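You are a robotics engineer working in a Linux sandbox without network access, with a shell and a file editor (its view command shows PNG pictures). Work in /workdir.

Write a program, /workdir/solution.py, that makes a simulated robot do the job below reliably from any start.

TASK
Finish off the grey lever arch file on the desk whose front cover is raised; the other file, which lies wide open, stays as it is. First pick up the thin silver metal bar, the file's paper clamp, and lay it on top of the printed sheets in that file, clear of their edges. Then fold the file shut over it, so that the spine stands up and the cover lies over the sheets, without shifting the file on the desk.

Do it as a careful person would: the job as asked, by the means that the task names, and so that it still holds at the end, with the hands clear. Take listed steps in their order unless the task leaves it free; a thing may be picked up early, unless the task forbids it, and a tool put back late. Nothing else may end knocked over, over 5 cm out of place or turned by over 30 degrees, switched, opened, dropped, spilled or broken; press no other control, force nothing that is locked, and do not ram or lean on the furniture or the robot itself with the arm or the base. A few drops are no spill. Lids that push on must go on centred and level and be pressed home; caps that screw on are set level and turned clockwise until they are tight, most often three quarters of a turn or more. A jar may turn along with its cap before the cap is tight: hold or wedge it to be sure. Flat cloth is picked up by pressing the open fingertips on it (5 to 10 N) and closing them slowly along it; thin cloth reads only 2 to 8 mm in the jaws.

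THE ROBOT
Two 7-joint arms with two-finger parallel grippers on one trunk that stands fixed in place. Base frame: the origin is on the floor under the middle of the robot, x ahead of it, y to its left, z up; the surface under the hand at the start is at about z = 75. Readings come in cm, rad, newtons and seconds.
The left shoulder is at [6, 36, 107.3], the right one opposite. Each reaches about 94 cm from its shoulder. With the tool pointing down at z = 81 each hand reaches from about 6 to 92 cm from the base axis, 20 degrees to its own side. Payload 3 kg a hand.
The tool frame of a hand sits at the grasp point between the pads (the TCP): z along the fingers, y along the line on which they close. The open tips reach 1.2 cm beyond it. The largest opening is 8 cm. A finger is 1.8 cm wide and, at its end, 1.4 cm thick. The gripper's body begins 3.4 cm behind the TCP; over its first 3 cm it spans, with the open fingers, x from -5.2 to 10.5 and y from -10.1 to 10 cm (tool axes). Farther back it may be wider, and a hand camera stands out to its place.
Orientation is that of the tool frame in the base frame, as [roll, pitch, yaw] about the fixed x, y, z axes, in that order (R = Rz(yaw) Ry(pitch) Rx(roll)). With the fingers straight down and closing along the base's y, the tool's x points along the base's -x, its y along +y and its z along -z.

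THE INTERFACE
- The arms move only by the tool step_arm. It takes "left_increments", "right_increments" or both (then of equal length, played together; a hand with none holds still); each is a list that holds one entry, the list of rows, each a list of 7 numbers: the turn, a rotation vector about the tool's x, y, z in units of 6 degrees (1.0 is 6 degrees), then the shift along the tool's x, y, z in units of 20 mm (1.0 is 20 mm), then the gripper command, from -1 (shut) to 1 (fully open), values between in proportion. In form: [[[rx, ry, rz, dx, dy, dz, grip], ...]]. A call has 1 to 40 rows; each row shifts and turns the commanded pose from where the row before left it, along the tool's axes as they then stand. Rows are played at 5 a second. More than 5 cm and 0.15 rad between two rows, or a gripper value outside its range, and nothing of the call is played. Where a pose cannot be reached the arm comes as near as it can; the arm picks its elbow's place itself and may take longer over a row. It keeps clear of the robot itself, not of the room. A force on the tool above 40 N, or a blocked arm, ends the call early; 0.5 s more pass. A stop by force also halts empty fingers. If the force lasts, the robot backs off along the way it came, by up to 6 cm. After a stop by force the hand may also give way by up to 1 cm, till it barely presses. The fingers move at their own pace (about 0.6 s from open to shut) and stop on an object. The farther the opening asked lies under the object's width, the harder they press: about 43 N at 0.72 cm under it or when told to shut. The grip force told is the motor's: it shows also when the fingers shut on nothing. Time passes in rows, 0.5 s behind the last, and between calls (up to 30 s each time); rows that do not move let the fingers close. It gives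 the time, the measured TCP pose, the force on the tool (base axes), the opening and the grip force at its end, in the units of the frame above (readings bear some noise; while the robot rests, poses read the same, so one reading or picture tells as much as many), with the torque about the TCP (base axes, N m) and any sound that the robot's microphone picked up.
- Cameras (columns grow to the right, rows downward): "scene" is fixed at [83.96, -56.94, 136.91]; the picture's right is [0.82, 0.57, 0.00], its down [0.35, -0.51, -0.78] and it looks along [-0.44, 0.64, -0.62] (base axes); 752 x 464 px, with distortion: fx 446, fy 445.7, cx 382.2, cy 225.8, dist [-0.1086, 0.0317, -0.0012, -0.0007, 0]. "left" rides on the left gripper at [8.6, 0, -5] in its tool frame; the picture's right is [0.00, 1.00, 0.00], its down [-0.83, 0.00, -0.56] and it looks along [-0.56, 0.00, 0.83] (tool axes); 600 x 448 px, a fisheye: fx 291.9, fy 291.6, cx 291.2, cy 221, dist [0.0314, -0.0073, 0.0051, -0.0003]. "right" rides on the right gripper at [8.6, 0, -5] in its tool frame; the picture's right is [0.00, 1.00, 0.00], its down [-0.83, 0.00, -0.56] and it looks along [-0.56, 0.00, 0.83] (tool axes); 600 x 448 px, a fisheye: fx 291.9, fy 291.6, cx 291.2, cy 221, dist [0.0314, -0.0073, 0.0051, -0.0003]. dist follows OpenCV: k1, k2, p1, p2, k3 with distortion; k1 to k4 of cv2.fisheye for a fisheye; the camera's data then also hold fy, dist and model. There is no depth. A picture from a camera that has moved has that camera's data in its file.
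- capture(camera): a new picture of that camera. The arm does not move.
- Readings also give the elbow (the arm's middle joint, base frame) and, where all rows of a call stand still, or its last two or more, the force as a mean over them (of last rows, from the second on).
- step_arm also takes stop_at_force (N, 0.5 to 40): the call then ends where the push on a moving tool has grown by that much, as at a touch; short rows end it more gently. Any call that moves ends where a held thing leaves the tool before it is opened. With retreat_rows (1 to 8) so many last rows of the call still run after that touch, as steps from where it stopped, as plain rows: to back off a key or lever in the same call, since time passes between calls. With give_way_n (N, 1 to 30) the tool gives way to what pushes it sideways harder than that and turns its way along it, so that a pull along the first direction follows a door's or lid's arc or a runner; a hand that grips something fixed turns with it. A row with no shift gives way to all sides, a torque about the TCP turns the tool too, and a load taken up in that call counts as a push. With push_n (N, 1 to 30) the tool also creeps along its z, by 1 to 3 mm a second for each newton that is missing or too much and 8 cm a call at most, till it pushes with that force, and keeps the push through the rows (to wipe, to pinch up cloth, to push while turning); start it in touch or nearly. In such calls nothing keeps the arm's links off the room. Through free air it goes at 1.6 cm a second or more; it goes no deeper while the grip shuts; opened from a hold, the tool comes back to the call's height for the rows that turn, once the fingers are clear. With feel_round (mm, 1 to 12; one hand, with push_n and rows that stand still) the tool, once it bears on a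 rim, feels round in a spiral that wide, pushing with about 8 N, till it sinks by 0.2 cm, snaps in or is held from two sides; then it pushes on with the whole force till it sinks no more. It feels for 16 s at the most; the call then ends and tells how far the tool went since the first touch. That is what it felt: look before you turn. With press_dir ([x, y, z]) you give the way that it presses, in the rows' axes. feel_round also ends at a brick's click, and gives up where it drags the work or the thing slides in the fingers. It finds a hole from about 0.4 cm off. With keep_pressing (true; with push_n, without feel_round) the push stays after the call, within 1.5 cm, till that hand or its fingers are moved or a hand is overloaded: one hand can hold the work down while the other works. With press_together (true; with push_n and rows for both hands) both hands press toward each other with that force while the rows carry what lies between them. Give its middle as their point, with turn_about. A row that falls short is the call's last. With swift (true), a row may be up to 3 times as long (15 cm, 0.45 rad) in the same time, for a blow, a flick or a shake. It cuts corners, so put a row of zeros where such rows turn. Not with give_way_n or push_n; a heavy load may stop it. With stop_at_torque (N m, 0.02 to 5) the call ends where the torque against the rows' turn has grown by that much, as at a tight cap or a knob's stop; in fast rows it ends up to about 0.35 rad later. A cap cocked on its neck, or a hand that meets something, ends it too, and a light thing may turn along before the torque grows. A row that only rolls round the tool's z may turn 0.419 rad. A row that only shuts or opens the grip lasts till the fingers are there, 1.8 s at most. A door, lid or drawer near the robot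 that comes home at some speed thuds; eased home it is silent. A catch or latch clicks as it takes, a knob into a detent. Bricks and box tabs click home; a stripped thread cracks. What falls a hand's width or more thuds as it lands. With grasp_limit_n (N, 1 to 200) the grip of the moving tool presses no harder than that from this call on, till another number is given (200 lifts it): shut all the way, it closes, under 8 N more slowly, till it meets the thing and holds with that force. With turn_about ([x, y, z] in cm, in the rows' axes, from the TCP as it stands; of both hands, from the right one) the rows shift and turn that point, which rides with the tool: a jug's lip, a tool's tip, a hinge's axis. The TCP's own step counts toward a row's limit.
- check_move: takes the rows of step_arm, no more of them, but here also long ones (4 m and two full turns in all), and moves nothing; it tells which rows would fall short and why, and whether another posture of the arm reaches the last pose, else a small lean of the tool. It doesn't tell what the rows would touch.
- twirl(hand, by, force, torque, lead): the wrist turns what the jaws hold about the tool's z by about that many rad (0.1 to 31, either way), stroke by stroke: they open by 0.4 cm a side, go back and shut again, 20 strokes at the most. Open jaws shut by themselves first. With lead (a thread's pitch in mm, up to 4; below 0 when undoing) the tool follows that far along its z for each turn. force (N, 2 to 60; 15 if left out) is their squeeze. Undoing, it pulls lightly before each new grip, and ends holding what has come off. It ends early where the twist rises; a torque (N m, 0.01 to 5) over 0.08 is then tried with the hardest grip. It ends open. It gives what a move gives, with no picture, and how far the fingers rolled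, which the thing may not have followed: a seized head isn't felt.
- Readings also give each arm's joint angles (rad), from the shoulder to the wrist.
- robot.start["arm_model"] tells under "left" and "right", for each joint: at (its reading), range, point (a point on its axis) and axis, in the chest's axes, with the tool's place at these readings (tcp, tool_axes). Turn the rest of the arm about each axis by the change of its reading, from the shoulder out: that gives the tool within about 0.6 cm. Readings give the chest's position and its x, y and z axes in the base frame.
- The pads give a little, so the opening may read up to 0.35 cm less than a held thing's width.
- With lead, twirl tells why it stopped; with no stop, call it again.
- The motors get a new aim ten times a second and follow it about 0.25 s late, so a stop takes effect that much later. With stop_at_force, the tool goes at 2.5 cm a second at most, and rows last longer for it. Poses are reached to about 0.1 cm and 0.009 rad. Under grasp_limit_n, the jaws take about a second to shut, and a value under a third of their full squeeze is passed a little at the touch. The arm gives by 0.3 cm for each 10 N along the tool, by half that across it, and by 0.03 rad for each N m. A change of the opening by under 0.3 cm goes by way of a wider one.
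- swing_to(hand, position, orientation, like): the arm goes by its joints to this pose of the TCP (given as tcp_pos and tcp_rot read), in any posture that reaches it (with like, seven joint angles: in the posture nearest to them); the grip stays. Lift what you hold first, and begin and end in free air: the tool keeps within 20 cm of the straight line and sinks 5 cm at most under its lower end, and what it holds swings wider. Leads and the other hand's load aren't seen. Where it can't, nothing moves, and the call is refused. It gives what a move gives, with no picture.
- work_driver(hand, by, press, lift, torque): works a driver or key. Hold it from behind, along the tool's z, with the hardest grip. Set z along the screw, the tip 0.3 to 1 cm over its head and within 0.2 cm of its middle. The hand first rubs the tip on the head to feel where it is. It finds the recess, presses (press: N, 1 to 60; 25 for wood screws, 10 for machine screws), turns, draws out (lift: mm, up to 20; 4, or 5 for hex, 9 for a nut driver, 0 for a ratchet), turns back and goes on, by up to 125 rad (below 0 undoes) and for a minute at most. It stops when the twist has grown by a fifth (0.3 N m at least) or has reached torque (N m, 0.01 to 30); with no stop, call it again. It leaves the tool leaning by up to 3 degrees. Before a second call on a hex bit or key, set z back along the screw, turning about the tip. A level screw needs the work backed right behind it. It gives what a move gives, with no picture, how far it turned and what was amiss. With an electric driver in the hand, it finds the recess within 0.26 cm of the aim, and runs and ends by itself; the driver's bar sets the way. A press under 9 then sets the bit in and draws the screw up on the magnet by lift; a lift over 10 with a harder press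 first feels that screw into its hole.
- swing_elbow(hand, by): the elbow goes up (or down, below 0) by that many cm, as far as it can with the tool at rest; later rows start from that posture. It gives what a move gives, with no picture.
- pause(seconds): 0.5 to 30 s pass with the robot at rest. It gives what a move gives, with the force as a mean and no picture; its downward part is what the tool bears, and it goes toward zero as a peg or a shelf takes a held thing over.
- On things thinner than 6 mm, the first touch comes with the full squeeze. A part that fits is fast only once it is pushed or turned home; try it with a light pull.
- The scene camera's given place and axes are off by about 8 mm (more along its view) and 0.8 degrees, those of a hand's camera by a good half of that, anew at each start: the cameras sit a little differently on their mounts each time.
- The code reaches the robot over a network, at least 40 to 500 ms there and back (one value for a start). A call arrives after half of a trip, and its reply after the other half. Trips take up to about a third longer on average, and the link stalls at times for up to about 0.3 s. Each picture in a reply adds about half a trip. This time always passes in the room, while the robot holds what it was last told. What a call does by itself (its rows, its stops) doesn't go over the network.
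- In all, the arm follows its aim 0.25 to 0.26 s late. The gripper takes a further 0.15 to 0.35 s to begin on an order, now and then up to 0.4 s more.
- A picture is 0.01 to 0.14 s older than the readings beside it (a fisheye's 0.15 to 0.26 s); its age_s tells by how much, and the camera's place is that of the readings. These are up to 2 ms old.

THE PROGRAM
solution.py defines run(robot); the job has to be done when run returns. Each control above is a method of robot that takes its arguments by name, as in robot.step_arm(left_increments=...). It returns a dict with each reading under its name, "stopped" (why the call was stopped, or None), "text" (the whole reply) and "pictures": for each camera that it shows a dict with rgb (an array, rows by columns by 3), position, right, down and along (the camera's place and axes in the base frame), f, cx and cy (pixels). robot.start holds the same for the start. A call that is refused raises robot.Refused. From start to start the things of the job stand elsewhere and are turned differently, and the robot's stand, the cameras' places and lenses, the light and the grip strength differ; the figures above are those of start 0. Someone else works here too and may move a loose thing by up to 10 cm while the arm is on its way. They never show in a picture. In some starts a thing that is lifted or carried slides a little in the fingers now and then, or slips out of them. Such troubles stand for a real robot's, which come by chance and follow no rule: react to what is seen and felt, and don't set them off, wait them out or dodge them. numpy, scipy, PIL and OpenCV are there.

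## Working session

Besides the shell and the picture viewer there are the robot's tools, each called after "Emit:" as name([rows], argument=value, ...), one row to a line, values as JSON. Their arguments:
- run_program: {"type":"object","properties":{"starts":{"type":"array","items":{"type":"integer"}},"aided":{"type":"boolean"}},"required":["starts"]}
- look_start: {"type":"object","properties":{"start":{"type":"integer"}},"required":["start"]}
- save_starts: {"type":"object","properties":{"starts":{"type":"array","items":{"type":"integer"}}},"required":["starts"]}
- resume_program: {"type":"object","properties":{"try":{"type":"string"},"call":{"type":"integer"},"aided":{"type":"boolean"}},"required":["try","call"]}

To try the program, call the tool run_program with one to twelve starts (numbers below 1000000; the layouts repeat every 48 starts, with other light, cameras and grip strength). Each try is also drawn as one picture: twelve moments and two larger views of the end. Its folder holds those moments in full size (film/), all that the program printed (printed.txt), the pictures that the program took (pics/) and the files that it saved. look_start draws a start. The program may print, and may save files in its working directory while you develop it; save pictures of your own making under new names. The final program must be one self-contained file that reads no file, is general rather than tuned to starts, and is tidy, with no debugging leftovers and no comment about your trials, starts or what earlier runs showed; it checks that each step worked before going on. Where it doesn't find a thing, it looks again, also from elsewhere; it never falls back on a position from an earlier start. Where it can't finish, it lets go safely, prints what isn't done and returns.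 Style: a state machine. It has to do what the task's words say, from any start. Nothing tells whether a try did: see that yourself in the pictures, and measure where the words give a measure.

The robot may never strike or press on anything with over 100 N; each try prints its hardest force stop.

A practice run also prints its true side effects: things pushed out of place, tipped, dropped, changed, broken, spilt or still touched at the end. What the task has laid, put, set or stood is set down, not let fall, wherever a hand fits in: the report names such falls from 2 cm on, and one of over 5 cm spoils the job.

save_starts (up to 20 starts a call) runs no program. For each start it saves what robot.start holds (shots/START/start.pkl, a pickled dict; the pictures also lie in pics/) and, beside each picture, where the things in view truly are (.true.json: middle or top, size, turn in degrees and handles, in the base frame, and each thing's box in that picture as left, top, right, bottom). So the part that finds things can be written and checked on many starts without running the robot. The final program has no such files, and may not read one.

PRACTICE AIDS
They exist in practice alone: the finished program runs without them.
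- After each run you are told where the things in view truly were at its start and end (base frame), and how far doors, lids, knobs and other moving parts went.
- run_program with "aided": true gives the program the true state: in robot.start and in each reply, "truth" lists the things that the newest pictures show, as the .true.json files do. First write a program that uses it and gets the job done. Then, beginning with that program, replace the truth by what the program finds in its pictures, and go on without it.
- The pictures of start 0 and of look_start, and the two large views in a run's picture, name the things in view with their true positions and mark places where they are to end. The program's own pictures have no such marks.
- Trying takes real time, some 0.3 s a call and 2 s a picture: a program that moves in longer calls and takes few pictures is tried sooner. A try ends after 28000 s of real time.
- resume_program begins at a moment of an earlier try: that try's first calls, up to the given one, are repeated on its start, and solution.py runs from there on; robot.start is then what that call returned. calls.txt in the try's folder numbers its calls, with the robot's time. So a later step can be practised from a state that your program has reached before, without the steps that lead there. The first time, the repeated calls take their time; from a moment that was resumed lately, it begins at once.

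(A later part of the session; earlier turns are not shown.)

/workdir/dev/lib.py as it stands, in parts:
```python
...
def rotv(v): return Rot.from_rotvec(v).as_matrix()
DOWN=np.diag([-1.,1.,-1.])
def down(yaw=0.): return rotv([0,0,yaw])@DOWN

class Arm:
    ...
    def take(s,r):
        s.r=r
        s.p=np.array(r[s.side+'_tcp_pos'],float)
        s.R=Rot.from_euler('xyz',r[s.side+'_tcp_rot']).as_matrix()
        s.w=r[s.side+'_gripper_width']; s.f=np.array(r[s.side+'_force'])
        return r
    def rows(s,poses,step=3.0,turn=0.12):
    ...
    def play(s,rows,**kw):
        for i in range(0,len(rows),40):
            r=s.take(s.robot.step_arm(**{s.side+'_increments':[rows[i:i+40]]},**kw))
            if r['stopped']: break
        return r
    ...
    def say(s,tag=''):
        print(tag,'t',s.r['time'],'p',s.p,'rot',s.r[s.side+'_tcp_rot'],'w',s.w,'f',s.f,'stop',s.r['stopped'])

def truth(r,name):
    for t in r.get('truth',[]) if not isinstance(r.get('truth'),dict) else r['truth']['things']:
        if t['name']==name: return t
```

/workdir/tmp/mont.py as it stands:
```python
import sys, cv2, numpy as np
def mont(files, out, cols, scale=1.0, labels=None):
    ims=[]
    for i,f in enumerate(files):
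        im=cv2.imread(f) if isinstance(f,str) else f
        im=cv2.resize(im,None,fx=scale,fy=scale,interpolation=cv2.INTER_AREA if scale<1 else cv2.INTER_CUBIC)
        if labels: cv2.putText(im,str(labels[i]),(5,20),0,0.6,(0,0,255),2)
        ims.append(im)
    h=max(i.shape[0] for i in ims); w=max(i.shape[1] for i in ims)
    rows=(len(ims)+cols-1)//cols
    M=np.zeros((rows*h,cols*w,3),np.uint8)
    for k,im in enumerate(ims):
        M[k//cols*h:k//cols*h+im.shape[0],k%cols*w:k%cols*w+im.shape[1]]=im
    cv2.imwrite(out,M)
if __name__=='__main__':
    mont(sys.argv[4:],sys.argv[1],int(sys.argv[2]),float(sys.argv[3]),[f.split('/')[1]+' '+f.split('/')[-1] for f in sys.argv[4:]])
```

View /workdir/tmp/m1.png

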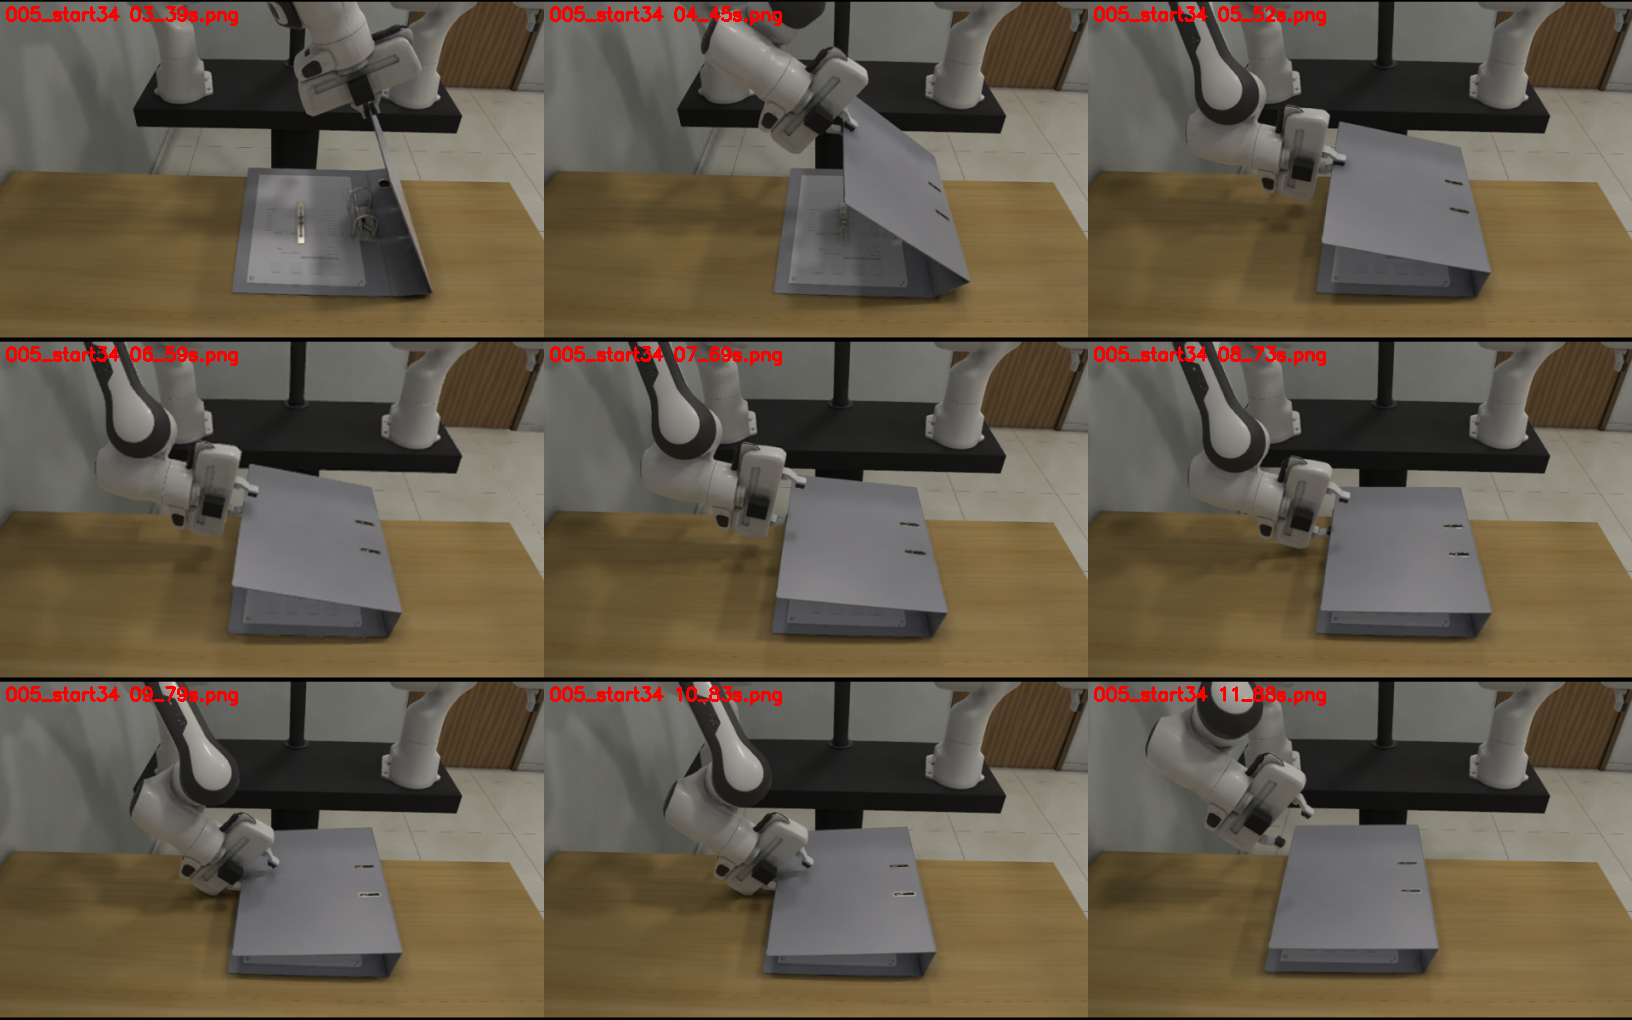

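```bash
cd /workdir; sed -n 52,66p runs/004_start34/calls.txt | tr '\n' ';'; cat > dev/e4.py <<'E'
def tilt(th): return rotv([th,0,0])@DOWN
def run(robot):
    A=Arm(robot,'right'); L=Arm(robot,'left')
    def rep(tag,H):
        r=robot.capture(camera='scene'); s=truth(r,'voucher file spine'); c=truth(r,'voucher file cover'); f=truth(r,'voucher file')
        print(tag,'sp',s and s['now'],'co',c and (c['now'],c['handles'][0][1:]),'file',f and (f['centre'][:2],f['yaw']),'p',H.p,'fR',H.r.get('right_mean force'),'fL',H.r.get('left_mean force'),(H.r['stopped'] or '')[:20], [l for l in H.r['text'].split('\n') if 'hear' in l])
    def go(H,*ps,step=1.2,**kw):
        H.play(H.rows(ps,step=step,turn=0.1)+[[0,0,0,0,0,0,H.grip]]*3,**kw)
    A.say()
    go(A,(A.p+[0,-0.5,-0.8],A.R)); rep('down',A)
    go(A,(A.p+[0,-9,0],A.R)); rep('out',A)
    B=rotv([np.radians(40),0,0])@down(-np.pi/2)
    print(B)
    tip=lambda y,z: np.array([62,y,z])-B[:,2]*1.2
    go(A,(A.p+[0,-2,6],A.R),(tip(-20,84),B),step=3); robot.capture(camera='right')
    go(A,(tip(-20,77),B),step=2); robot.capture(camera='right'); rep('low',A)
    go(A,(tip(-10.7,77),B)); rep('in',A); robot.capture(camera='right')
    go(A,(tip(-10.7,75),B),step=0.2,stop_at_force=4); rep('touch',A)
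    go(A,(A.p+[0,0,-0.15],B)); rep('press',A); print(A.r['right_joint angles'])
    Q=down(-np.pi/2)
    go(L,([62,26,92],Q),step=4); robot.capture(camera='left')
    go(L,([62,22,81.2],Q),step=2); rep('left',L); robot.capture(camera='left')
    for y in (19.5,19,18.5,18,17.6,17.3,17,16.7,16.4):
        go(L,([62,y,81.2],Q),step=0.2,stop_at_force=6); rep(y,L)
    robot.capture(camera='left')
    go(L,(L.p+[0,2,0],Q)); rep('left off',L)
    go(A,(A.p+[0,0,0.6],B),(A.p+[0,-8,0.6],B)); rep('right off',A)
    L.grip=-1
    go(L,(L.p+[0,0,5],Q),([62,10,86],Q)); 
    for F in (3,6,10,15):
        go(L,([62,10,80],Q),step=0.15,stop_at_force=F); rep(F,L)
    go(L,([62,10,88],Q)); rep('end',L); robot.capture(camera='left')
E
cat dev/lib.py dev/e4.py > solution.py
```

```text
52 60.5 s capture;53 60.7 s capture;54 63.1 s step_arm;55 63.3 s capture;56 65.8 s step_arm;57 66.0 s capture;58 68.6 s step_arm;59 68.8 s capture;60 71.0 s step_arm;61 71.2 s capture;62 73.3 s step_arm;63 73.5 s capture;64 75.5 s step_arm;65 75.7 s capture;66 77.5 s step_arm;
```

Emit:
resume_program(try="runs/004_start34", call=63, aided=true)

```text
start 34: the program ran to its end; ended at 145 s after 56 calls; force stops 0; side effects: none; picture: runs/006_start34/film.png
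truly, at the start (base frame, cm): paper compressor bar middle [72.8, -28.4, 75.2], turned 3.0 degrees; voucher file posts top [62.0, 1.2, 75.3], turned -90.0 degrees; voucher file spine middle [62.4, 19.6, 75.1], turned to 0.0 degrees (shut 90.0, open 0.0); voucher file cover middle [62.0, 18.7, 88.7], turned to 108.0 degrees (shut 101.0, open 0.0); cash voucher middle [61.9, 2.2, 75.3], its own corners [[47.0, 11.7, 75.3], [47.1, -9.3, 75.3], [76.8, -9.2, 75.3], [76.7, 11.8, 75.3]], 100% lying open; cash voucher middle [62.2, 2.3, 75.3], its own corners [[47.5, 12.0, 75.3], [47.2, -9.0, 75.3], [76.9, -9.4, 75.3], [77.2, 11.6, 75.3]], 100% lying open; cash voucher middle [62.5, 2.0, 75.4], its own corners [[47.9, 11.7, 75.3], [47.6, -9.3, 75.3], [77.3, -9.7, 75.3], [77.6, 11.3, 75.3]], 100% lying open; voucher file middle [62.0, 1.9, 77.6], turned -90.0 degrees; voucher file arches middle [62.0, 13.6, 78.7], turned to -0.0 degrees (shut 0.0, open 25.0); voucher file lever middle [58.9, 12.1, 76.8], turned to -0.0 degrees (shut 0.0, open 68.0); compressor bar far jaw middle [72.7, -27.4, 75.6], slid to 0.06 (shut 0.0, open -0.2); compressor bar near jaw middle [72.8, -29.5, 75.6], slid to 0.06 (shut 0.0, open -0.2)
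truly, at the end (base frame, cm): voucher file spine middle [62.4, 15.2, 78.6], turned to 82.4 degrees (shut 90.0, open 0.0); voucher file lower eyelet spring middle [61.8, 11.8, 81.8], slid to 0.03 (shut 0.0, open 0.2); voucher file upper eyelet spring middle [62.3, 11.8, 81.8], slid to 0.03 (shut 0.0, open 0.2); voucher file arches middle [62.0, 12.3, 78.7], turned to -0.0 degrees (shut 0.0, open 25.0); voucher file cover middle [62.0, 1.5, 81.0], turned to 102.0 degrees (shut 101.0, open 0.0); voucher file lever middle [59.0, 10.8, 76.8], turned to -0.0 degrees (shut 0.0, open 68.0); voucher file middle [62.0, 0.6, 77.6], turned -90.0 degrees; cash voucher middle [62.2, 1.1, 75.3], its own corners [[47.5, 10.9, 75.3], [47.2, -10.1, 75.3], [76.9, -10.6, 75.3], [77.2, 10.4, 75.3]], 100% lying open; cash voucher middle [61.9, 0.9, 75.3], its own corners [[47.0, 10.4, 75.3], [47.1, -10.6, 75.3], [76.8, -10.5, 75.3], [76.7, 10.5, 75.3]], 100% lying open; cash voucher middle [62.5, 0.8, 75.4], its own corners [[47.9, 10.6, 75.3], [47.6, -10.4, 75.3], [77.3, -10.9, 75.3], [77.6, 10.1, 75.3]], 100% lying open
truly, parts that move: voucher file spine turns from 90 (shut) to 0 (open) degrees: 0 at the start, 0 to 83 on the way, 82.4 at the end; voucher file cover turns from 101 (shut) to 0 (open) degrees: 108 at the start, 101.6 to 108 on the way, 102 at the end; voucher file arches turns from 0 (shut) to 25 (open) degrees: -0 at the start, -0 to -0 on the way, -0 at the end; voucher file lever turns from 0 (shut) to 68 (open) degrees: -0 at the start, -0 to -0 on the way, -0 at the end; compressor bar far jaw slides from 0 (shut) to -2 (open) mm: 0.6 at the start, 0.6 to 0.6 on the way, 0.6 at the end; compressor bar near jaw slides from 0 (shut) to -2 (open) mm: 0.6 at the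 start, 0.6 to 0.6 on the way, 0.6 at the end; top desk pedestal drawer slides from 0 (shut) to 455 (open) mm: 0 at the start, 0 to 0 on the way, 0 at the end; voucher file lower eyelet spring slides from 0 (shut) to 2 (open) mm: 0 at the start, 0 to 0.3 on the way, 0.3 at the end
ow 8 (ri []
press sp 70.7 co (107.7, [-9.4, 82.5]) file ([62.0, 1.9], -90.0) p [ 62.05 -11.4   76.78] fR [-0.59, -0.04, 4.59] fL [-0.08, 0.13, 0.02]  []
[-0.072, 0.744, 0.412, 1.972, 0.967, 0.503, 0.916]
left sp 70.8 co (107.6, [-9.5, 82.5]) file ([62.0, 1.9], -90.0) p [62.   22.01 81.21] fR [-0.77, -0.29, 4.88] fL [0.03, -0.2, 0.02]  []
19.5 sp 70.9 co (107.5, [-9.5, 82.4]) file ([62.0, 1.9], -90.0) p [62.06 19.56 81.25] fR [-0.36, 0.03, 4.87] fL [-0.04, 0.1, 0.05]  []
19 sp 74.1 co (105.5, [-9.8, 82.0]) file ([62.0, 1.9], -90.0) p [62.01 19.   81.24] fR [-0.17, -0.33, 4.91] fL [0.08, 0.48, 1.35]  []
18.5 sp 78.3 co (103.3, [-10.3, 81.1]) file ([62.0, 1.9], -90.0) p [61.99 18.52 81.35] fR [0.11, -0.34, 4.43] fL [-2.21, 1.37, 4.96] stopped in row 5 (le []
18 sp 82.2 co (102.1, [-10.8, 79.9]) file ([62.0, 1.9], -90.0) p [61.99 18.04 81.19] fR [-0.19, 0.07, 0.27] fL [0.0, 0.4, 0.01]  []
17.6 sp 82.5 co (102.0, [-11.2, 79.8]) file ([62.0, 1.5], -90.0) p [62.01 17.62 81.27] fR [0.22, -0.17, 0.21] fL [-0.21, 1.02, 0.29]  []
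17.3 sp 82.8 co (101.9, [-11.5, 79.8]) file ([62.0, 1.2], -90.0) p [62.02 17.27 81.09] fR [0.25, 0.13, -0.11] fL [-0.04, 1.68, 0.4]  []
17 sp 82.9 co (101.9, [-11.8, 79.7]) file ([62.0, 0.9], -90.0) p [61.99 16.95 81.2 ] fR [-0.16, 0.18, 0.18] fL [0.06, 0.3, -0.39]  []
16.7 sp 83.0 co (101.8, [-12.0, 79.7]) file ([62.0, 0.7], -90.0) p [62.08 16.75 81.24] fR [0.11, -0.54, 0.05] fL [0.31, 1.26, 0.73]  []
16.4 sp 83.0 co (101.6, [-12.2, 79.8]) file ([62.0, 0.5], -90.0) p [62.01 16.55 81.23] fR [-0.16, -3.55, 0.02] fL [0.25, 4.78, 1.49]  []
left off sp 83.0 co (101.6, [-12.1, 79.8]) file ([62.0, 0.6], -90.0) p [61.9  18.37 81.23] fR [0.42, -0.74, -0.26] fL [-0.29, 0.11, 0.01]  []
right off sp 82.1 co (102.0, [-12.0, 80.0]) file ([62.0, 0.6], -90.0) p [ 62.07 -19.41  77.32] fR [0.17, 0.03, -0.02] fL [0.13, -0.02, 0.03]  []
3 sp 82.1 co (102.1, [-12.0, 80.0]) file ([62.0, 0.6], -90.0) p [61.99  9.99 83.11] fR None fL None stopped in row 22 (l []
6 sp 82.2 co (102.1, [-12.0, 79.9]) file ([62.0, 0.6], -90.0) p [62.    9.99 83.11] fR None fL None stopped in row 3 (le []
10 sp 82.3 co (102.1, [-12.0, 79.9]) file ([62.0, 0.6], -90.0) p [61.99  9.98 83.11] fR None fL None stopped in row 5 (le []
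15 sp 82.4 co (102.0, [-12.1, 79.9]) file ([62.0, 0.6], -90.0) p [62.    9.96 83.1 ] fR None fL None stopped in row 7 (le []
end sp 82.4 co (102.0, [-12.1, 79.9]) file ([62.0, 0.6], -90.0) p [62.   10.04 87.93] fR [0.25, -0.27, 0.09] fL [-0.26, -0.15, 0.18]  []
```

```bash
cd /workdir; d=runs/006_start34; head -12 $d/printed.txt | cut -c1-200; ls $d/pics/*.png | xargs -n1 basename | tr '\n' ' '; python tmp/mont.py tmp/m1.png 3 0.95 $(ls $d/pics/*_right.png | tail -3) $(ls $d/pics/*_left.png | tail -4) $d/film/09* $d/film/10*
```

```text
 t 73.5 p [61.95 -6.55 84.4 ] rot [2.375, 0.002, -3.138] w 7.94 f [-0.6 -0.5 -0.4] stop None
down sp 70.6 co (107.7, [-9.4, 82.5]) file ([62.0, 1.9], -90.0) p [61.94 -7.11 83.61] fR [0.27, -0.19, -0.11] fL [0.08, 0.06, -0.01]  []
out sp 70.6 co (107.7, [-9.4, 82.5]) file ([62.0, 1.9], -90.0) p [ 62.03 -16.07  83.59] fR [0.21, -0.07, -0.04] fL [0.0, -0.14, 0.1]  []
[[-2.22044605e-16  1.00000000e+00  0.00000000e+00]
 [ 7.66044443e-01  1.70096036e-16  6.42787610e-01]
 [ 6.42787610e-01  1.42727521e-16 -7.66044443e-01]]
low sp 70.6 co (107.7, [-9.4, 82.5]) file ([62.0, 1.9], -90.0) p [ 62.06 -20.81  77.96] fR [0.24, -0.24, 0.14] fL [0.1, -0.27, 0.06]  []
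in sp 70.6 co (107.7, [-9.4, 82.5]) file ([62.0, 1.9], -90.0) p [ 61.79 -11.51  77.87] fR [0.17, 0.22, -0.04] fL [0.21, 0.04, 0.3]  []
touch sp 70.7 co (107.7, [-9.4, 82.5]) file ([62.0, 1.9], -90.0) p [ 62.02 -11.4   76.8 ] fR None fL None stopped in row 8 (ri []
press sp 70.7 co (107.7, [-9.4, 82.5]) file ([62.0, 1.9], -90.0) p [ 62.05 -11.4   76.78] fR [-0.59, -0.04, 4.59] fL [-0.08, 0.13, 0.02]  []
[-0.072, 0.744, 0.412, 1.972, 0.967, 0.503, 0.916]
left sp 70.8 co (107.6, [-9.5, 82.5]) file ([62.0, 1.9], -90.0) p [62.   22.01 81.21] fR [-0.77, -0.29, 4.88] fL [0.03, -0.2, 0.02]  []
077_scene.png 079_scene.png 081_scene.png 084_right.png 086_right.png 087_scene.png 089_scene.png 090_right.png 092_scene.png 094_scene.png 096_left.png 099_scene.png 100_left.png 102_scene.png 104_scene.png 106_scene.png 108_scene.png 110_scene.png 112_scene.png 114_scene.png 116_scene.png 118_scene.png 119_left.png 121_scene.png 123_scene.png 127_scene.png 129_scene.png 131_scene.png 133_scene.png 135_scene.png 136_left.png 
```

View /workdir/tmp/m1.png

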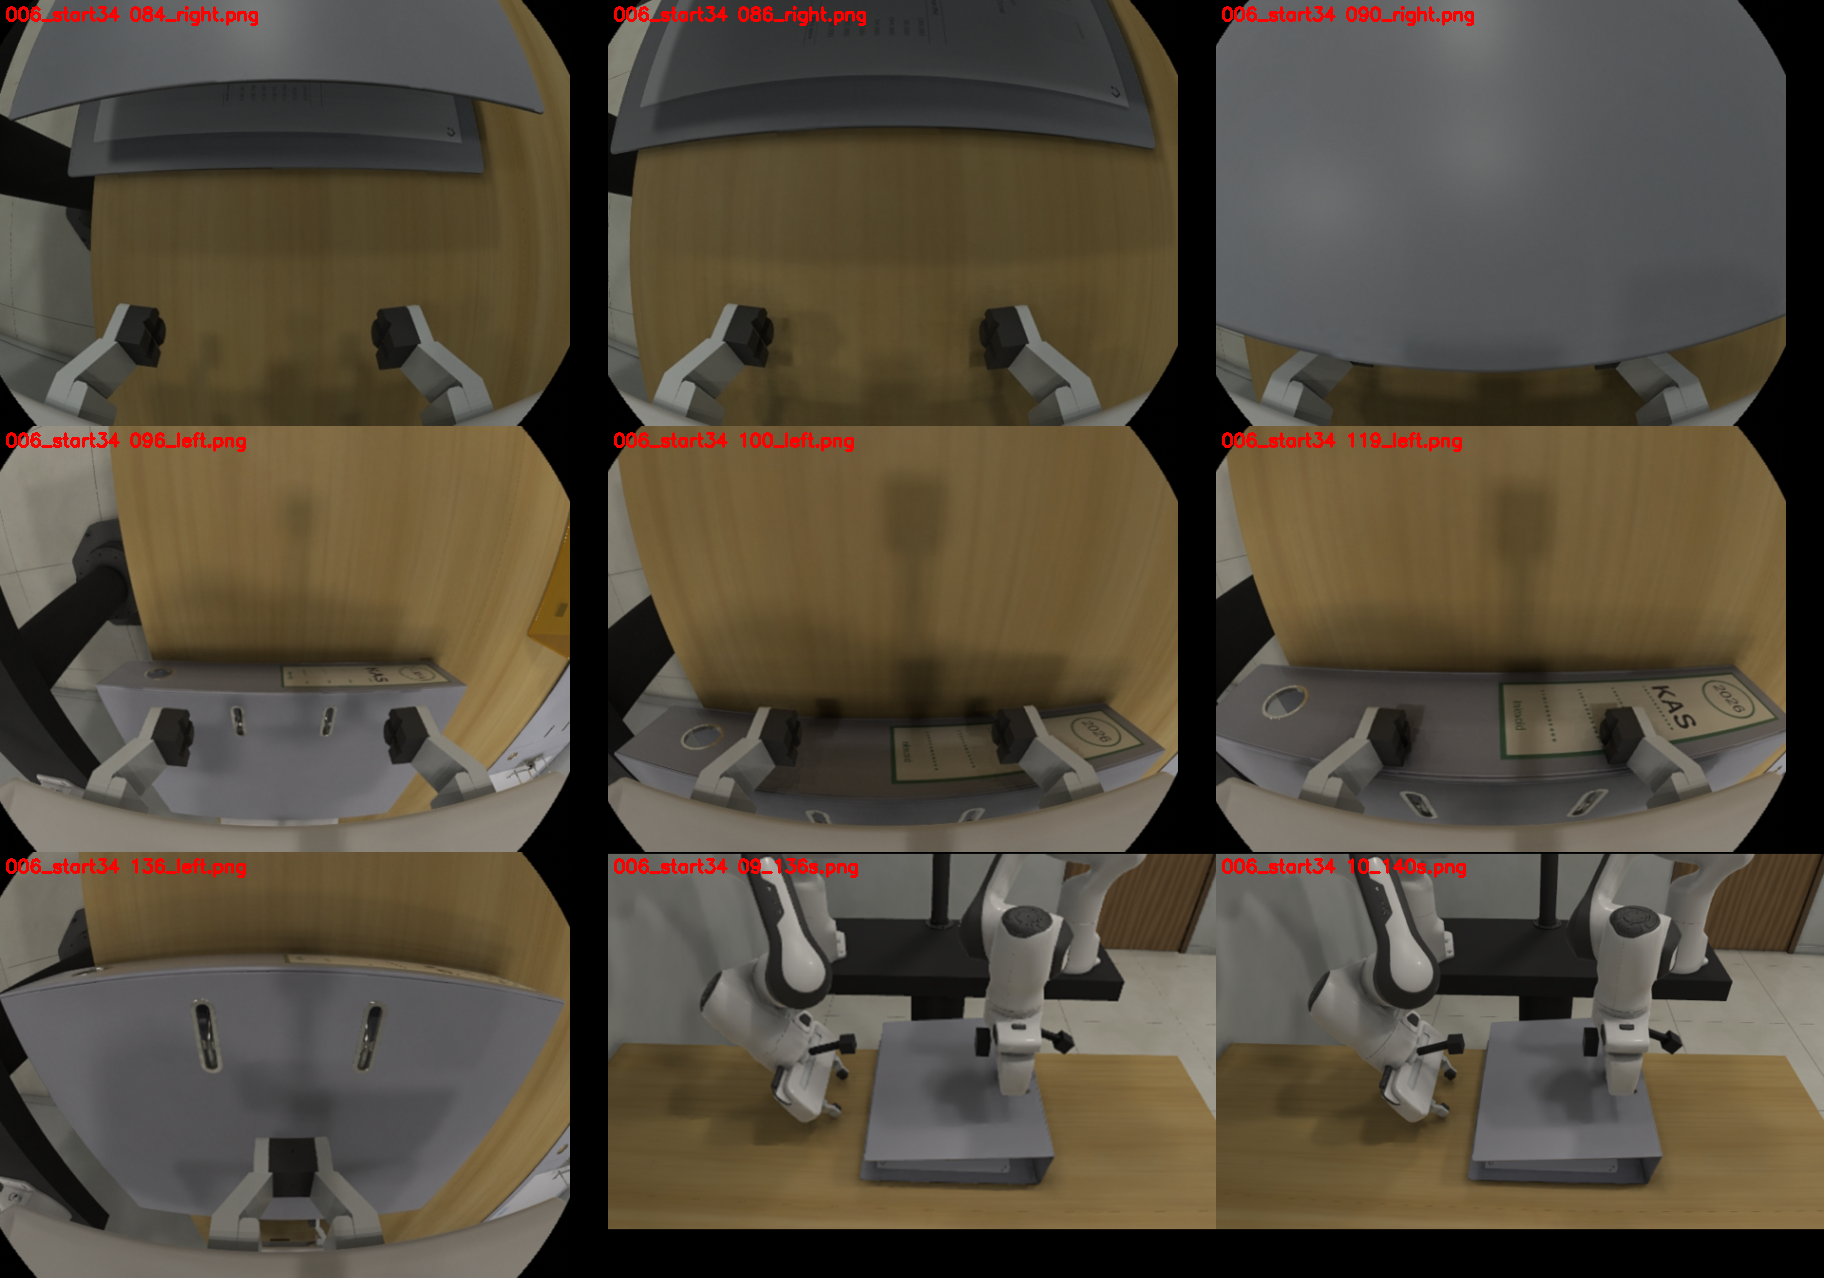

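```bash
cd /workdir; sed -n 64,80p runs/006_start34/calls.txt | tr '\n' ';'; cat > dev/e5.py <<'E'
def tilt(th): return rotv([th,0,0])@DOWN
def run(robot):
    A=Arm(robot,'right'); L=Arm(robot,'left')
    def rep(tag,H):
        r=robot.capture(camera='scene'); s=truth(r,'voucher file spine'); c=truth(r,'voucher file cover'); f=truth(r,'voucher file')
        e=truth(r,'voucher file lower eyelet spring')
        print(tag,'sp',s and s['now'],'co',c and (c['now'],c['handles'][0][1:]),'file',f and (f['centre'][:2],f['yaw']),e and e['now'],'p',H.p,'fR',H.r.get('right_mean force'),'fL',H.r.get('left_mean force'),(H.r['stopped'] or '')[:20], [l for l in H.r['text'].split('\n') if 'hear' in l])
    def go(H,*ps,step=1.2,**kw):
        H.play(H.rows(ps,step=step,turn=0.1)+[[0,0,0,0,0,0,H.grip]]*3,**kw)
    A.say()
    go(A,(A.p+[0,-0.5,-0.8],A.R))
    go(A,(A.p+[0,-9,0],A.R))
    B=rotv([np.radians(40),0,0])@down(-np.pi/2)
    tip=lambda y,z,B=B: np.array([62,y,z])-B[:,2]*1.2
    go(A,(A.p+[0,-2,6],A.R),(tip(-20,84),B),step=3)
    go(A,(tip(-20,77),B),step=2)
    go(A,(tip(-10.7,77),B))
    Q=rotv([np.radians(-30),0,0])@down(np.pi/2)
    go(L,(tip(26,92,Q),Q),step=4); robot.capture(camera='left')
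    go(L,(tip(20.5,80.3,Q),Q),step=2); rep('left',L); robot.capture(camera='left')
    go(A,(tip(-10.7,75),B),step=0.2,stop_at_force=4); rep('touch',A)
    r=A.play([[0,0,0,0,0,0,1]]*6,push_n=15,keep_pressing=True,press_dir=list(B.T@[0,0,-1.])); print(r['text']); rep('press',A)
    for y in (19,18.5,18,17.7,17.4,17.2,17,16.8,16.6,16.4,16.2):
        go(L,(tip(y,80.3,Q),Q),step=0.2); rep(y,L)
        if L.r['left_mean force'][1]>9: break
    robot.capture(camera='left')
    go(L,(L.p+[0,2,0],Q)); rep('left off',L)
    L.grip=-1
    Q=down(np.pi/2)
    go(L,(L.p+[0,0,6],L.R),([62,9,86],Q)); robot.capture(camera='left')
    go(L,([62,9,83.4],Q)); rep('over',L)
    for k in range(8):
        go(L,([62,9,83.1-0.15*k],Q),step=0.1); rep(k,L)
        if L.r['left_mean force'][2]>20: break
    go(L,([62,10,88],Q)); rep('up',L); robot.capture(camera='left')
    A.take(L.r)
    go(A,(A.p+[0,0,0.6],B),(A.p+[0,-8,0.6],B)); rep('right off',A)
E
cat dev/lib.py dev/e5.py > solution.py
```

```text
64 75.1 s step_arm;65 75.3 s capture;66 78.3 s step_arm;67 78.4 s capture;68 83.6 s step_arm;69 83.8 s capture;70 86.0 s step_arm;71 86.1 s capture;72 86.4 s capture;73 89.4 s step_arm;74 89.5 s capture;75 89.8 s capture;76 92.1 s step_arm;77 92.3 s capture;78 93.9 s step_arm;79 94.0 s capture;80 98.6 s step_arm;
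```

Emit:
resume_program(try="runs/004_start34", call=63, aided=true)

```text
start 34: the program ran to its end; ended at 148 s after 56 calls; force stops 0; side effects: none; picture: runs/007_start34/film.png
truly, at the start (base frame, cm): paper compressor bar middle [72.8, -28.4, 75.2], turned 3.0 degrees; voucher file posts top [62.0, 1.2, 75.3], turned -90.0 degrees; voucher file spine middle [62.4, 19.6, 75.1], turned to 0.0 degrees (shut 90.0, open 0.0); voucher file cover middle [62.0, 18.7, 88.7], turned to 108.0 degrees (shut 101.0, open 0.0); cash voucher middle [61.9, 2.2, 75.3], its own corners [[47.0, 11.7, 75.3], [47.1, -9.3, 75.3], [76.8, -9.2, 75.3], [76.7, 11.8, 75.3]], 100% lying open; cash voucher middle [62.2, 2.3, 75.3], its own corners [[47.5, 12.0, 75.3], [47.2, -9.0, 75.3], [76.9, -9.4, 75.3], [77.2, 11.6, 75.3]], 100% lying open; cash voucher middle [62.5, 2.0, 75.4], its own corners [[47.9, 11.7, 75.3], [47.6, -9.3, 75.3], [77.3, -9.7, 75.3], [77.6, 11.3, 75.3]], 100% lying open; voucher file middle [62.0, 1.9, 77.6], turned -90.0 degrees; voucher file arches middle [62.0, 13.6, 78.7], turned to -0.0 degrees (shut 0.0, open 25.0); voucher file lever middle [58.9, 12.1, 76.8], turned to -0.0 degrees (shut 0.0, open 68.0); compressor bar far jaw middle [72.7, -27.4, 75.6], slid to 0.06 (shut 0.0, open -0.2); compressor bar near jaw middle [72.8, -29.5, 75.6], slid to 0.06 (shut 0.0, open -0.2)
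truly, at the end (base frame, cm): voucher file posts top [62.2, -2.3, 75.3], turned -91.0 degrees; voucher file spine middle [62.8, 12.9, 78.6], turned to 85.9 degrees (shut 90.0, open 0.0); voucher file arches middle [62.4, 10.1, 78.7], turned to -0.0 degrees (shut 0.0, open 25.0); voucher file cover middle [62.2, -1.0, 80.2], turned to 101.7 degrees (shut 101.0, open 0.0); voucher file middle [62.2, -1.5, 77.6], turned -91.0 degrees; cash voucher middle [62.3, -1.1, 75.3], its own corners [[47.8, 8.9, 75.3], [47.1, -12.1, 75.3], [76.8, -13.1, 75.3], [77.5, 7.9, 75.3]], 100% lying open; cash voucher middle [62.6, -1.4, 75.4], its own corners [[48.2, 8.6, 75.3], [47.5, -12.4, 75.3], [77.2, -13.4, 75.3], [77.9, 7.6, 75.3]], 100% lying open
truly, parts that move: voucher file spine turns from 90 (shut) to 0 (open) degrees: 0 at the start, 0 to 86 on the way, 85.9 at the end; voucher file cover turns from 101 (shut) to 0 (open) degrees: 108 at the start, 101.6 to 108 on the way, 101.7 at the end; voucher file arches turns from 0 (shut) to 25 (open) degrees: -0 at the start, -0 to -0 on the way, -0 at the end; voucher file lever turns from 0 (shut) to 68 (open) degrees: -0 at the start, -0 to -0 on the way, -0 at the end; compressor bar far jaw slides from 0 (shut) to -2 (open) mm: 0.6 at the start, 0.6 to 0.6 on the way, 0.6 at the end; compressor bar near jaw slides from 0 (shut) to -2 (open) mm: 0.6 at the start, 0.6 to 0.6 on the way, 0.6 at the end; top desk pedestal drawer slides from 0 (shut) to 455 (open) mm: 0 at the start, 0 to 0 on the way, 0 at the end; voucher file upper eyelet spring slides from 0 (shut) to 2 (open) mm: -0 at the start, -0 to 0.7 on the way, 0.7 at the end
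) 0.0 p [62.03 19.1  81.37] fR [-3.28, -0.44, 14.56] fL [-0.09, 0.03, 0.22]  []
18 sp 82.3 co (102.0, [-10.7, 79.9]) file ([62.1, 1.9], -90.0) 0.03 p [61.96 18.61 81.4 ] fR [-1.28, 0.05, 14.09] fL [0.06, -0.01, -0.01]  []
17.7 sp 82.5 co (102.0, [-10.7, 79.9]) file ([62.1, 1.9], -90.0) 0.03 p [62.04 18.35 81.3 ] fR [-1.27, -0.32, 14.06] fL [-0.33, 1.66, -0.23]  []
17.4 sp 83.7 co (101.7, [-10.9, 79.4]) file ([62.1, 1.9], -90.0) 0.06 p [62.   18.18 81.33] fR [-1.31, -1.12, 14.33] fL [-0.12, 4.69, -0.55]  []
17.2 sp 85.9 co (101.6, [-11.1, 78.4]) file ([62.1, 1.8], -90.0) 0.07 p [62.05 17.88 81.32] fR [-1.32, -1.94, 13.87] fL [0.3, 7.5, -0.86]  []
17 sp 86.0 co (101.6, [-11.2, 78.4]) file ([62.1, 1.7], -90.0) 0.07 p [62.01 17.75 81.34] fR [-1.67, -4.57, 14.16] fL [0.26, 9.62, -0.52]  []
left off sp 85.9 co (101.6, [-11.2, 78.4]) file ([62.1, 1.7], -90.0) 0.07 p [61.95 19.26 81.3 ] fR [-2.55, -4.33, 15.1] fL [0.13, 0.19, -0.17]  []
over sp 85.9 co (101.7, [-11.2, 78.4]) file ([62.1, 1.8], -90.0) None p [62.03  9.   83.41] fR [-0.15, -3.32, 15.5] fL [0.3, -0.23, -0.04]  []
0 sp 85.9 co (101.7, [-11.2, 78.4]) file ([62.1, 1.8], -90.0) None p [61.96  8.98 83.1 ] fR [0.03, -3.1, 15.88] fL [-0.23, 0.4, 0.06]  []
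1 sp 85.9 co (101.7, [-11.2, 78.4]) file ([62.1, 1.8], -90.0) None p [61.99  8.98 82.97] fR [-0.02, -2.93, 15.85] fL [0.13, 0.2, 0.14]  []
2 sp 85.9 co (101.7, [-11.2, 78.4]) file ([62.1, 1.8], -90.0) None p [62.04  8.97 82.72] fR [-0.04, -2.78, 15.71] fL [0.01, -0.3, -0.18]  []
3 sp 85.9 co (101.7, [-11.2, 78.4]) file ([62.1, 1.8], -90.0) None p [62.02  8.97 82.65] fR [0.09, -2.85, 15.77] fL [-0.17, -0.28, 0.14]  []
4 sp 85.9 co (101.7, [-11.2, 78.4]) file ([62.1, 1.8], -90.0) None p [61.98  9.05 82.64] fR [-0.01, -2.72, 15.68] fL [-0.75, -0.15, 2.03]  []
5 sp 85.9 co (101.6, [-11.2, 78.4]) file ([62.1, 1.8], -90.0) None p [62.    9.05 82.64] fR [0.6, -2.75, 15.56] fL [-2.51, 2.55, 8.78]  []
6 sp 85.9 co (101.6, [-11.2, 78.4]) file ([62.2, 1.8], -90.0) None p [62.01  9.02 82.63] fR [1.43, -2.29, 14.63] fL [-6.56, 4.14, 16.77]  []
7 sp 85.9 co (101.6, [-11.2, 78.4]) file ([62.2, 1.8], -90.0) None p [62.06  9.01 82.66] fR [2.38, -2.43, 13.91] fL [-11.58, 6.64, 28.81]  []
up sp 85.9 co (101.7, [-11.2, 78.4]) file ([62.2, 1.8], -90.0) None p [62.11 10.   86.6 ] fR [0.36, -2.78, 15.82] fL [0.34, 0.07, -0.03]  []
right off sp 85.9 co (101.7, [-14.4, 78.4]) file ([62.2, -1.5], -91.0) None p [ 62.01 -19.46  76.72] fR [0.11, 0.02, 0.1] fL [-0.28, -0.13, 0.29]  []
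```

```bash
cd /workdir; head -5 runs/007_start34/printed.txt | cut -c1-200;  grep -E "right_tcp_pos|push|press" runs/007_start34/printed.txt | cut -c1-300; python - <<'E'
s=open('dev/e5.py').read()
s=s.replace("tip(-10.7,77)","tip(-11.6,77)").replace("tip(-10.7,75)","tip(-11.6,75)")
s=s.replace("print(r['text']); ","").replace("(19,18.5,18,17.7,17.4,17.2,17,16.8,16.6,16.4,16.2)","(19,18.5,18,17.7,17.4,17.2,17,16.8,16.6,16.4,16.2,16,15.8)").replace("[1]>9","[1]>18")
s=s.replace("go(L,(tip(y,80.3,Q),Q),step=0.2); rep(y,L)","L.p=tip(last,80.3,Q); go(L,(tip(y,80.3,Q),Q),step=0.2); rep(y,L); last=y").replace("    for y in (19,","    last=20.5\n    for y in (19,")
i=s.index("    L.grip=-1")
s=s[:i]+'''    go(L,(L.p+[0,2,8],Q)); robot.capture(camera='left')
    A.take(L.r)
    for k in range(3):
        go(A,(A.p+[0,0,0.27],B)); rep('unload',A)
    go(A,(A.p-B[:,2]*5,B)); rep('right off',A)
    robot.capture(camera='right')
'''
open('dev/e6.py','w').write(s)
E
cat dev/lib.py dev/e6.py > solution.py
```

```text
 t 73.5 p [61.95 -6.55 84.4 ] rot [2.375, 0.002, -3.138] w 7.94 f [-0.6 -0.5 -0.4] stop None
left sp 70.6 co (107.7, [-9.4, 82.5]) file ([62.0, 1.9], -90.0) None p [61.95 21.08 81.17] fR [0.2, 0.06, -0.14] fL [0.02, 0.06, -0.16]  []
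touch sp 70.7 co (107.7, [-9.4, 82.5]) file ([62.0, 1.9], -90.0) -0.0 p [ 62.08 -11.39  76.77] fR None fL None stopped in row 8 (ri []
time: 100.6
left_tcp_pos: [61.93, 21.08, 81.19]
right_tcp_pos: [62.12, -11.38, 76.76]
right_still pressing with: 15
press sp 70.7 co (107.7, [-9.4, 82.5]) file ([62.0, 1.9], -90.0) 0.0 p [ 62.12 -11.38  76.76] fR [-3.81, -0.77, 14.28] fL [-0.03, 0.11, 0.02]  []
```

Emit:
resume_program(try="runs/004_start34", call=63, aided=true)

```text
start 34: the program ran to its end; ended at 140 s after 54 calls; force stops 0; side effects: none; picture: runs/008_start34/film.png
truly, at the start (base frame, cm): paper compressor bar middle [72.8, -28.4, 75.2], turned 3.0 degrees; voucher file posts top [62.0, 1.2, 75.3], turned -90.0 degrees; voucher file spine middle [62.4, 19.6, 75.1], turned to 0.0 degrees (shut 90.0, open 0.0); voucher file cover middle [62.0, 18.7, 88.7], turned to 108.0 degrees (shut 101.0, open 0.0); cash voucher middle [61.9, 2.2, 75.3], its own corners [[47.0, 11.7, 75.3], [47.1, -9.3, 75.3], [76.8, -9.2, 75.3], [76.7, 11.8, 75.3]], 100% lying open; cash voucher middle [62.2, 2.3, 75.3], its own corners [[47.5, 12.0, 75.3], [47.2, -9.0, 75.3], [76.9, -9.4, 75.3], [77.2, 11.6, 75.3]], 100% lying open; cash voucher middle [62.5, 2.0, 75.4], its own corners [[47.9, 11.7, 75.3], [47.6, -9.3, 75.3], [77.3, -9.7, 75.3], [77.6, 11.3, 75.3]], 100% lying open; voucher file middle [62.0, 1.9, 77.6], turned -90.0 degrees; voucher file arches middle [62.0, 13.6, 78.7], turned to -0.0 degrees (shut 0.0, open 25.0); voucher file lever middle [58.9, 12.1, 76.8], turned to -0.0 degrees (shut 0.0, open 68.0); compressor bar far jaw middle [72.7, -27.4, 75.6], slid to 0.06 (shut 0.0, open -0.2); compressor bar near jaw middle [72.8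, -29.5, 75.6], slid to 0.06 (shut 0.0, open -0.2)
truly, at the end (base frame, cm): voucher file posts top [61.9, 1.4, 75.3], turned -90.0 degrees; voucher file spine middle [62.4, 16.3, 78.7], turned to 91.0 degrees (shut 90.0, open 0.0); voucher file arches middle [62.0, 13.8, 78.7], turned to -0.0 degrees (shut 0.0, open 25.0); cash voucher middle [62.4, 2.2, 75.4], its own corners [[47.8, 12.0, 75.3], [47.5, -9.0, 75.3], [77.2, -9.5, 75.3], [77.5, 11.5, 75.3]], 100% lying open; voucher file cover middle [61.9, 2.3, 78.8], turned to 102.5 degrees (shut 101.0, open 0.0); voucher file middle [61.9, 2.2, 77.6], turned -90.0 degrees
truly, parts that move: voucher file spine turns from 90 (shut) to 0 (open) degrees: 0 at the start, 0 to 91 on the way, 91 at the end; voucher file cover turns from 101 (shut) to 0 (open) degrees: 108 at the start, 101.6 to 108 on the way, 102.5 at the end; voucher file arches turns from 0 (shut) to 25 (open) degrees: -0 at the start, -0 to -0 on the way, -0 at the end; voucher file lever turns from 0 (shut) to 68 (open) degrees: -0 at the start, -0 to -0 on the way, -0 at the end; compressor bar far jaw slides from 0 (shut) to -2 (open) mm: 0.6 at the start, 0.6 to 0.6 on the way, 0.6 at the end; compressor bar near jaw slides from 0 (shut) to -2 (open) mm: 0.6 at the start, 0.6 to 0.6 on the way, 0.6 at the end; top desk pedestal drawer slides from 0 (shut) to 455 (open) mm: 0 at the start, 0 to 0 on the way, 0 at the end; voucher file upper eyelet spring slides from 0 (shut) to 2 (open) mm: -0 at the start, -0 to 0.7 on the way, -0 at the end
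.91, 15.34] fL [0.05, -0.12, -0.23]  []
18.5 sp 74.8 co (105.2, [-9.9, 81.8]) file ([62.0, 1.9], -90.0) 0.0 p [61.91 19.18 81.32] fR [0.28, -1.81, 15.67] fL [-0.13, 0.04, -0.04]  []
18 sp 82.3 co (102.1, [-10.7, 79.9]) file ([62.0, 1.9], -90.0) 0.03 p [61.86 18.67 81.31] fR [-0.03, -1.75, 15.14] fL [0.03, -0.22, -0.07]  []
17.7 sp 82.4 co (102.0, [-10.7, 79.9]) file ([62.0, 2.0], -90.0) 0.03 p [61.89 18.39 81.31] fR [0.39, -1.88, 15.44] fL [0.06, 0.51, 0.01]  []
17.4 sp 83.5 co (101.7, [-10.8, 79.5]) file ([62.0, 1.9], -90.0) 0.06 p [61.93 18.23 81.23] fR [0.55, -2.53, 14.42] fL [0.2, 4.35, -0.59]  []
17.2 sp 84.7 co (101.8, [-10.9, 78.9]) file ([62.0, 1.9], -90.0) 0.07 p [61.97 18.11 81.24] fR [0.2, -3.24, 14.21] fL [-0.09, 5.57, -0.1]  []
17 sp 86.6 co (101.6, [-11.0, 78.1]) file ([62.0, 1.9], -90.0) 0.07 p [61.98 17.96 81.26] fR [0.33, -3.34, 14.16] fL [0.17, 4.99, -0.13]  []
16.8 sp 88.9 co (102.0, [-11.1, 76.8]) file ([62.0, 2.0], -90.0) 0.0 p [61.96 17.72 81.3 ] fR [-0.07, -3.45, 14.52] fL [-0.24, 6.55, 0.09]  []
16.6 sp 88.9 co (102.0, [-11.1, 76.8]) file ([62.0, 2.0], -90.0) -0.0 p [62.03 17.72 81.28] fR [0.71, -3.43, 14.03] fL [-0.17, 10.07, -0.44]  []
16.4 sp 88.9 co (102.0, [-11.1, 76.8]) file ([62.0, 2.0], -90.0) -0.0 p [62.02 17.72 81.29] fR [0.27, -3.7, 15.36] fL [0.01, 12.06, -0.89]  []
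16.2 sp 89.0 co (101.9, [-11.3, 76.8]) file ([62.0, 1.8], -90.0) 0.0 p [62.05 17.54 81.26] fR [-0.23, -5.81, 14.61] fL [-0.06, 15.44, 0.22]  []
16 sp 89.0 co (101.9, [-11.3, 76.8]) file ([62.0, 1.8], -90.0) -0.0 p [62.07 17.53 81.29] fR [-0.44, -6.53, 13.83] fL [-1.08, 17.74, -0.06]  []
15.8 sp 89.0 co (101.9, [-11.4, 76.8]) file ([62.0, 1.7], -90.0) -0.0 p [62.12 17.41 81.32] fR [-1.06, -8.23, 14.77] fL [-0.19, 19.05, 0.37]  []
left off sp 88.8 co (102.0, [-11.4, 76.8]) file ([62.0, 1.7], -90.0) -0.0 p [61.9  18.35 81.32] fR [-1.61, -8.58, 14.63] fL [0.02, 0.08, -0.06]  []
unload sp 89.1 co (102.0, [-11.2, 76.7]) file ([62.0, 1.9], -90.0) None p [ 62.25 -12.68  76.53] fR [-0.11, -6.6, 7.79] fL [0.02, -0.03, -0.15]  []
unload sp 89.1 co (102.0, [-10.9, 76.7]) file ([61.9, 2.2], -90.0) None p [ 62.11 -12.42  76.51] fR [-0.34, -1.8, 0.62] fL [-0.02, -0.13, 0.02]  []
unload sp 88.8 co (102.0, [-10.9, 76.9]) file ([61.9, 2.2], -90.0) None p [ 62.11 -12.42  76.69] fR [0.07, -0.45, -0.56] fL [-0.27, 0.09, -0.05]  []
right off sp 91.0 co (102.5, [-10.9, 75.6]) file ([61.9, 2.2], -90.0) None p [ 62.21 -15.53  80.49] fR [0.08, -0.18, 0.01] fL [0.29, -0.01, -0.02]  []
```

```bash
cd /workdir; cat > dev/reach.py <<'E'
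import numpy as np, json, pickle
from scipy.spatial.transform import Rotation as Rot
DOWN=np.diag([-1.,1.,-1.])
def ori(h,l,r=0): return Rot.from_euler('ZYX',[h,-l,r],degrees=True).as_matrix()@DOWN
S=np.array([6,-36,107.3])
def wrist(p,R):
    v=p-R[:,2]*20.7-S; a=v@R[:,2]
    return np.hypot(a,np.sqrt(v@v-a*a)-8.8)
def plan(c,beta,lim=70.3):
    best=None; bw=None
    rad=np.degrees(np.arctan2(c[1]-S[1],c[0]-S[0]))
    ax=np.array([np.cos(np.radians(beta)),np.sin(np.radians(beta)),0])
    for k in range(-2,3):
      for psi in range(-45,46,5):
        h=beta+180*k+psi
        if not -105<h-rad<195: continue
        for l in range(-35,21,5):
          R=ori(h,l)
          for t in np.arange(-4,4.1,1):
            low=np.array([c[0],c[1],75.])+ax*t
            p=low-R[:,2]*1.2+np.sign(l)*-0.9*R[:,0]
            w=wrist(p,R)
            cost=abs(t)*0.6+abs(l)/10+abs(psi)/4+abs(h-rad)/150
            if bw is None or w<bw[0]: bw=(round(w,1),h,l,psi,t)
            if w<lim and (best is None or cost<best[0]): best=(round(cost,1),round(h-rad),l,psi,t,round(w,1))
    return best,bw
for s in range(36):
    T={}
    for c in ['left','right','scene']:
        T.update({t['name']:t for t in json.load(open(f'shots/{s}/pics/000_{c}.true.json'))['things']})
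    b=T['paper compressor bar']; c=b['centre']; d=np.hypot(c[0]-6,c[1]+36)
    if d>74: print(s,c,b['yaw'],round(d,1),*plan(c,b['yaw']+90))
m=pickle.load(open('shots/0/start.pkl','rb'))['arm_model']['right']
P=np.array(m['point']); print(np.linalg.norm(P[3]-P[0]),np.linalg.norm(P[4]-P[3]),np.linalg.norm(P[6]-P[5]), np.array(m['tcp'])-P[5])
E
python dev/reach.py
```

```text
1 [89.8, -19.4, 75.2] -44.0 85.4 (np.float64(4.6), 35, 20, 0, np.float64(-4.0), np.float64(69.8)) (np.float64(65.9), 186.0, -35, -40, np.float64(-4.0))
3 [88.3, -27.9, 75.2] 77.0 82.7 (np.float64(2.1), -19, 20, 0, np.float64(0.0), np.float64(69.6)) (np.float64(62.8), 187.0, -35, 20, np.float64(4.0))
5 [88.6, -19.4, 75.2] 25.0 84.3 (np.float64(11.9), 134, -35, 30, np.float64(0.0), np.float64(70.3)) (np.float64(68.3), 160.0, -35, 45, np.float64(4.0))
11 [81.6, -16.4, 75.2] 80.0 78.1 (np.float64(0.2), -25, 0, 0, np.float64(0.0), np.float64(70.1)) (np.float64(58.6), 200.0, -35, 30, np.float64(4.0))
13 [76.9, -7.7, 75.2] -164.0 76.3 (np.float64(0.6), 84, 0, 0, np.float64(0.0), np.float64(68.3)) (np.float64(62.5), 151.0, -35, 45, np.float64(4.0))
17 [84.8, -27.9, 75.2] -119.0 79.2 (np.float64(1.2), -35, 10, 0, np.float64(0.0), np.float64(69.1)) (np.float64(60.0), 191.0, -35, 40, np.float64(-4.0))
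23 [84.8, -14.6, 75.2] 122.0 81.7 (np.float64(1.6), 17, 15, 0, np.float64(0.0), np.float64(69.8)) (np.float64(61.8), 197.0, -35, -15, np.float64(4.0))
25 [83.3, -11.1, 75.2] -103.0 81.2 (np.float64(1.7), -31, 15, 0, np.float64(0.0), np.float64(69.7)) (np.float64(61.7), 197.0, -35, 30, np.float64(-4.0))
28 [82.2, -15.7, 75.2] 70.0 78.9 (np.float64(0.7), -35, 5, 0, np.float64(0.0), np.float64(70.1)) (np.float64(59.7), 200.0, -35, 40, np.float64(4.0))
32 [87.2, -8.0, 75.2] -6.0 85.9 None (np.float64(71.2), 39.0, 20, -45, np.float64(-4.0))
33 [80.3, -25.9, 75.2] 106.0 75.0 (np.float64(0.1), 8, 0, 0, np.float64(0.0), np.float64(67.0)) (np.float64(55.3), 181.0, -35, -15, np.float64(4.0))
35 [82.8, -19.0, 75.2] 6.0 78.7 (np.float64(2.7), 84, 15, 0, np.float64(-1.0), np.float64(70.3)) (np.float64(64.8), 141.0, -35, 45, np.float64(-4.0))
32.66177276266553 39.27338284385494 13.851588356574855 [  8.17   3.26 -20.7 ]
```

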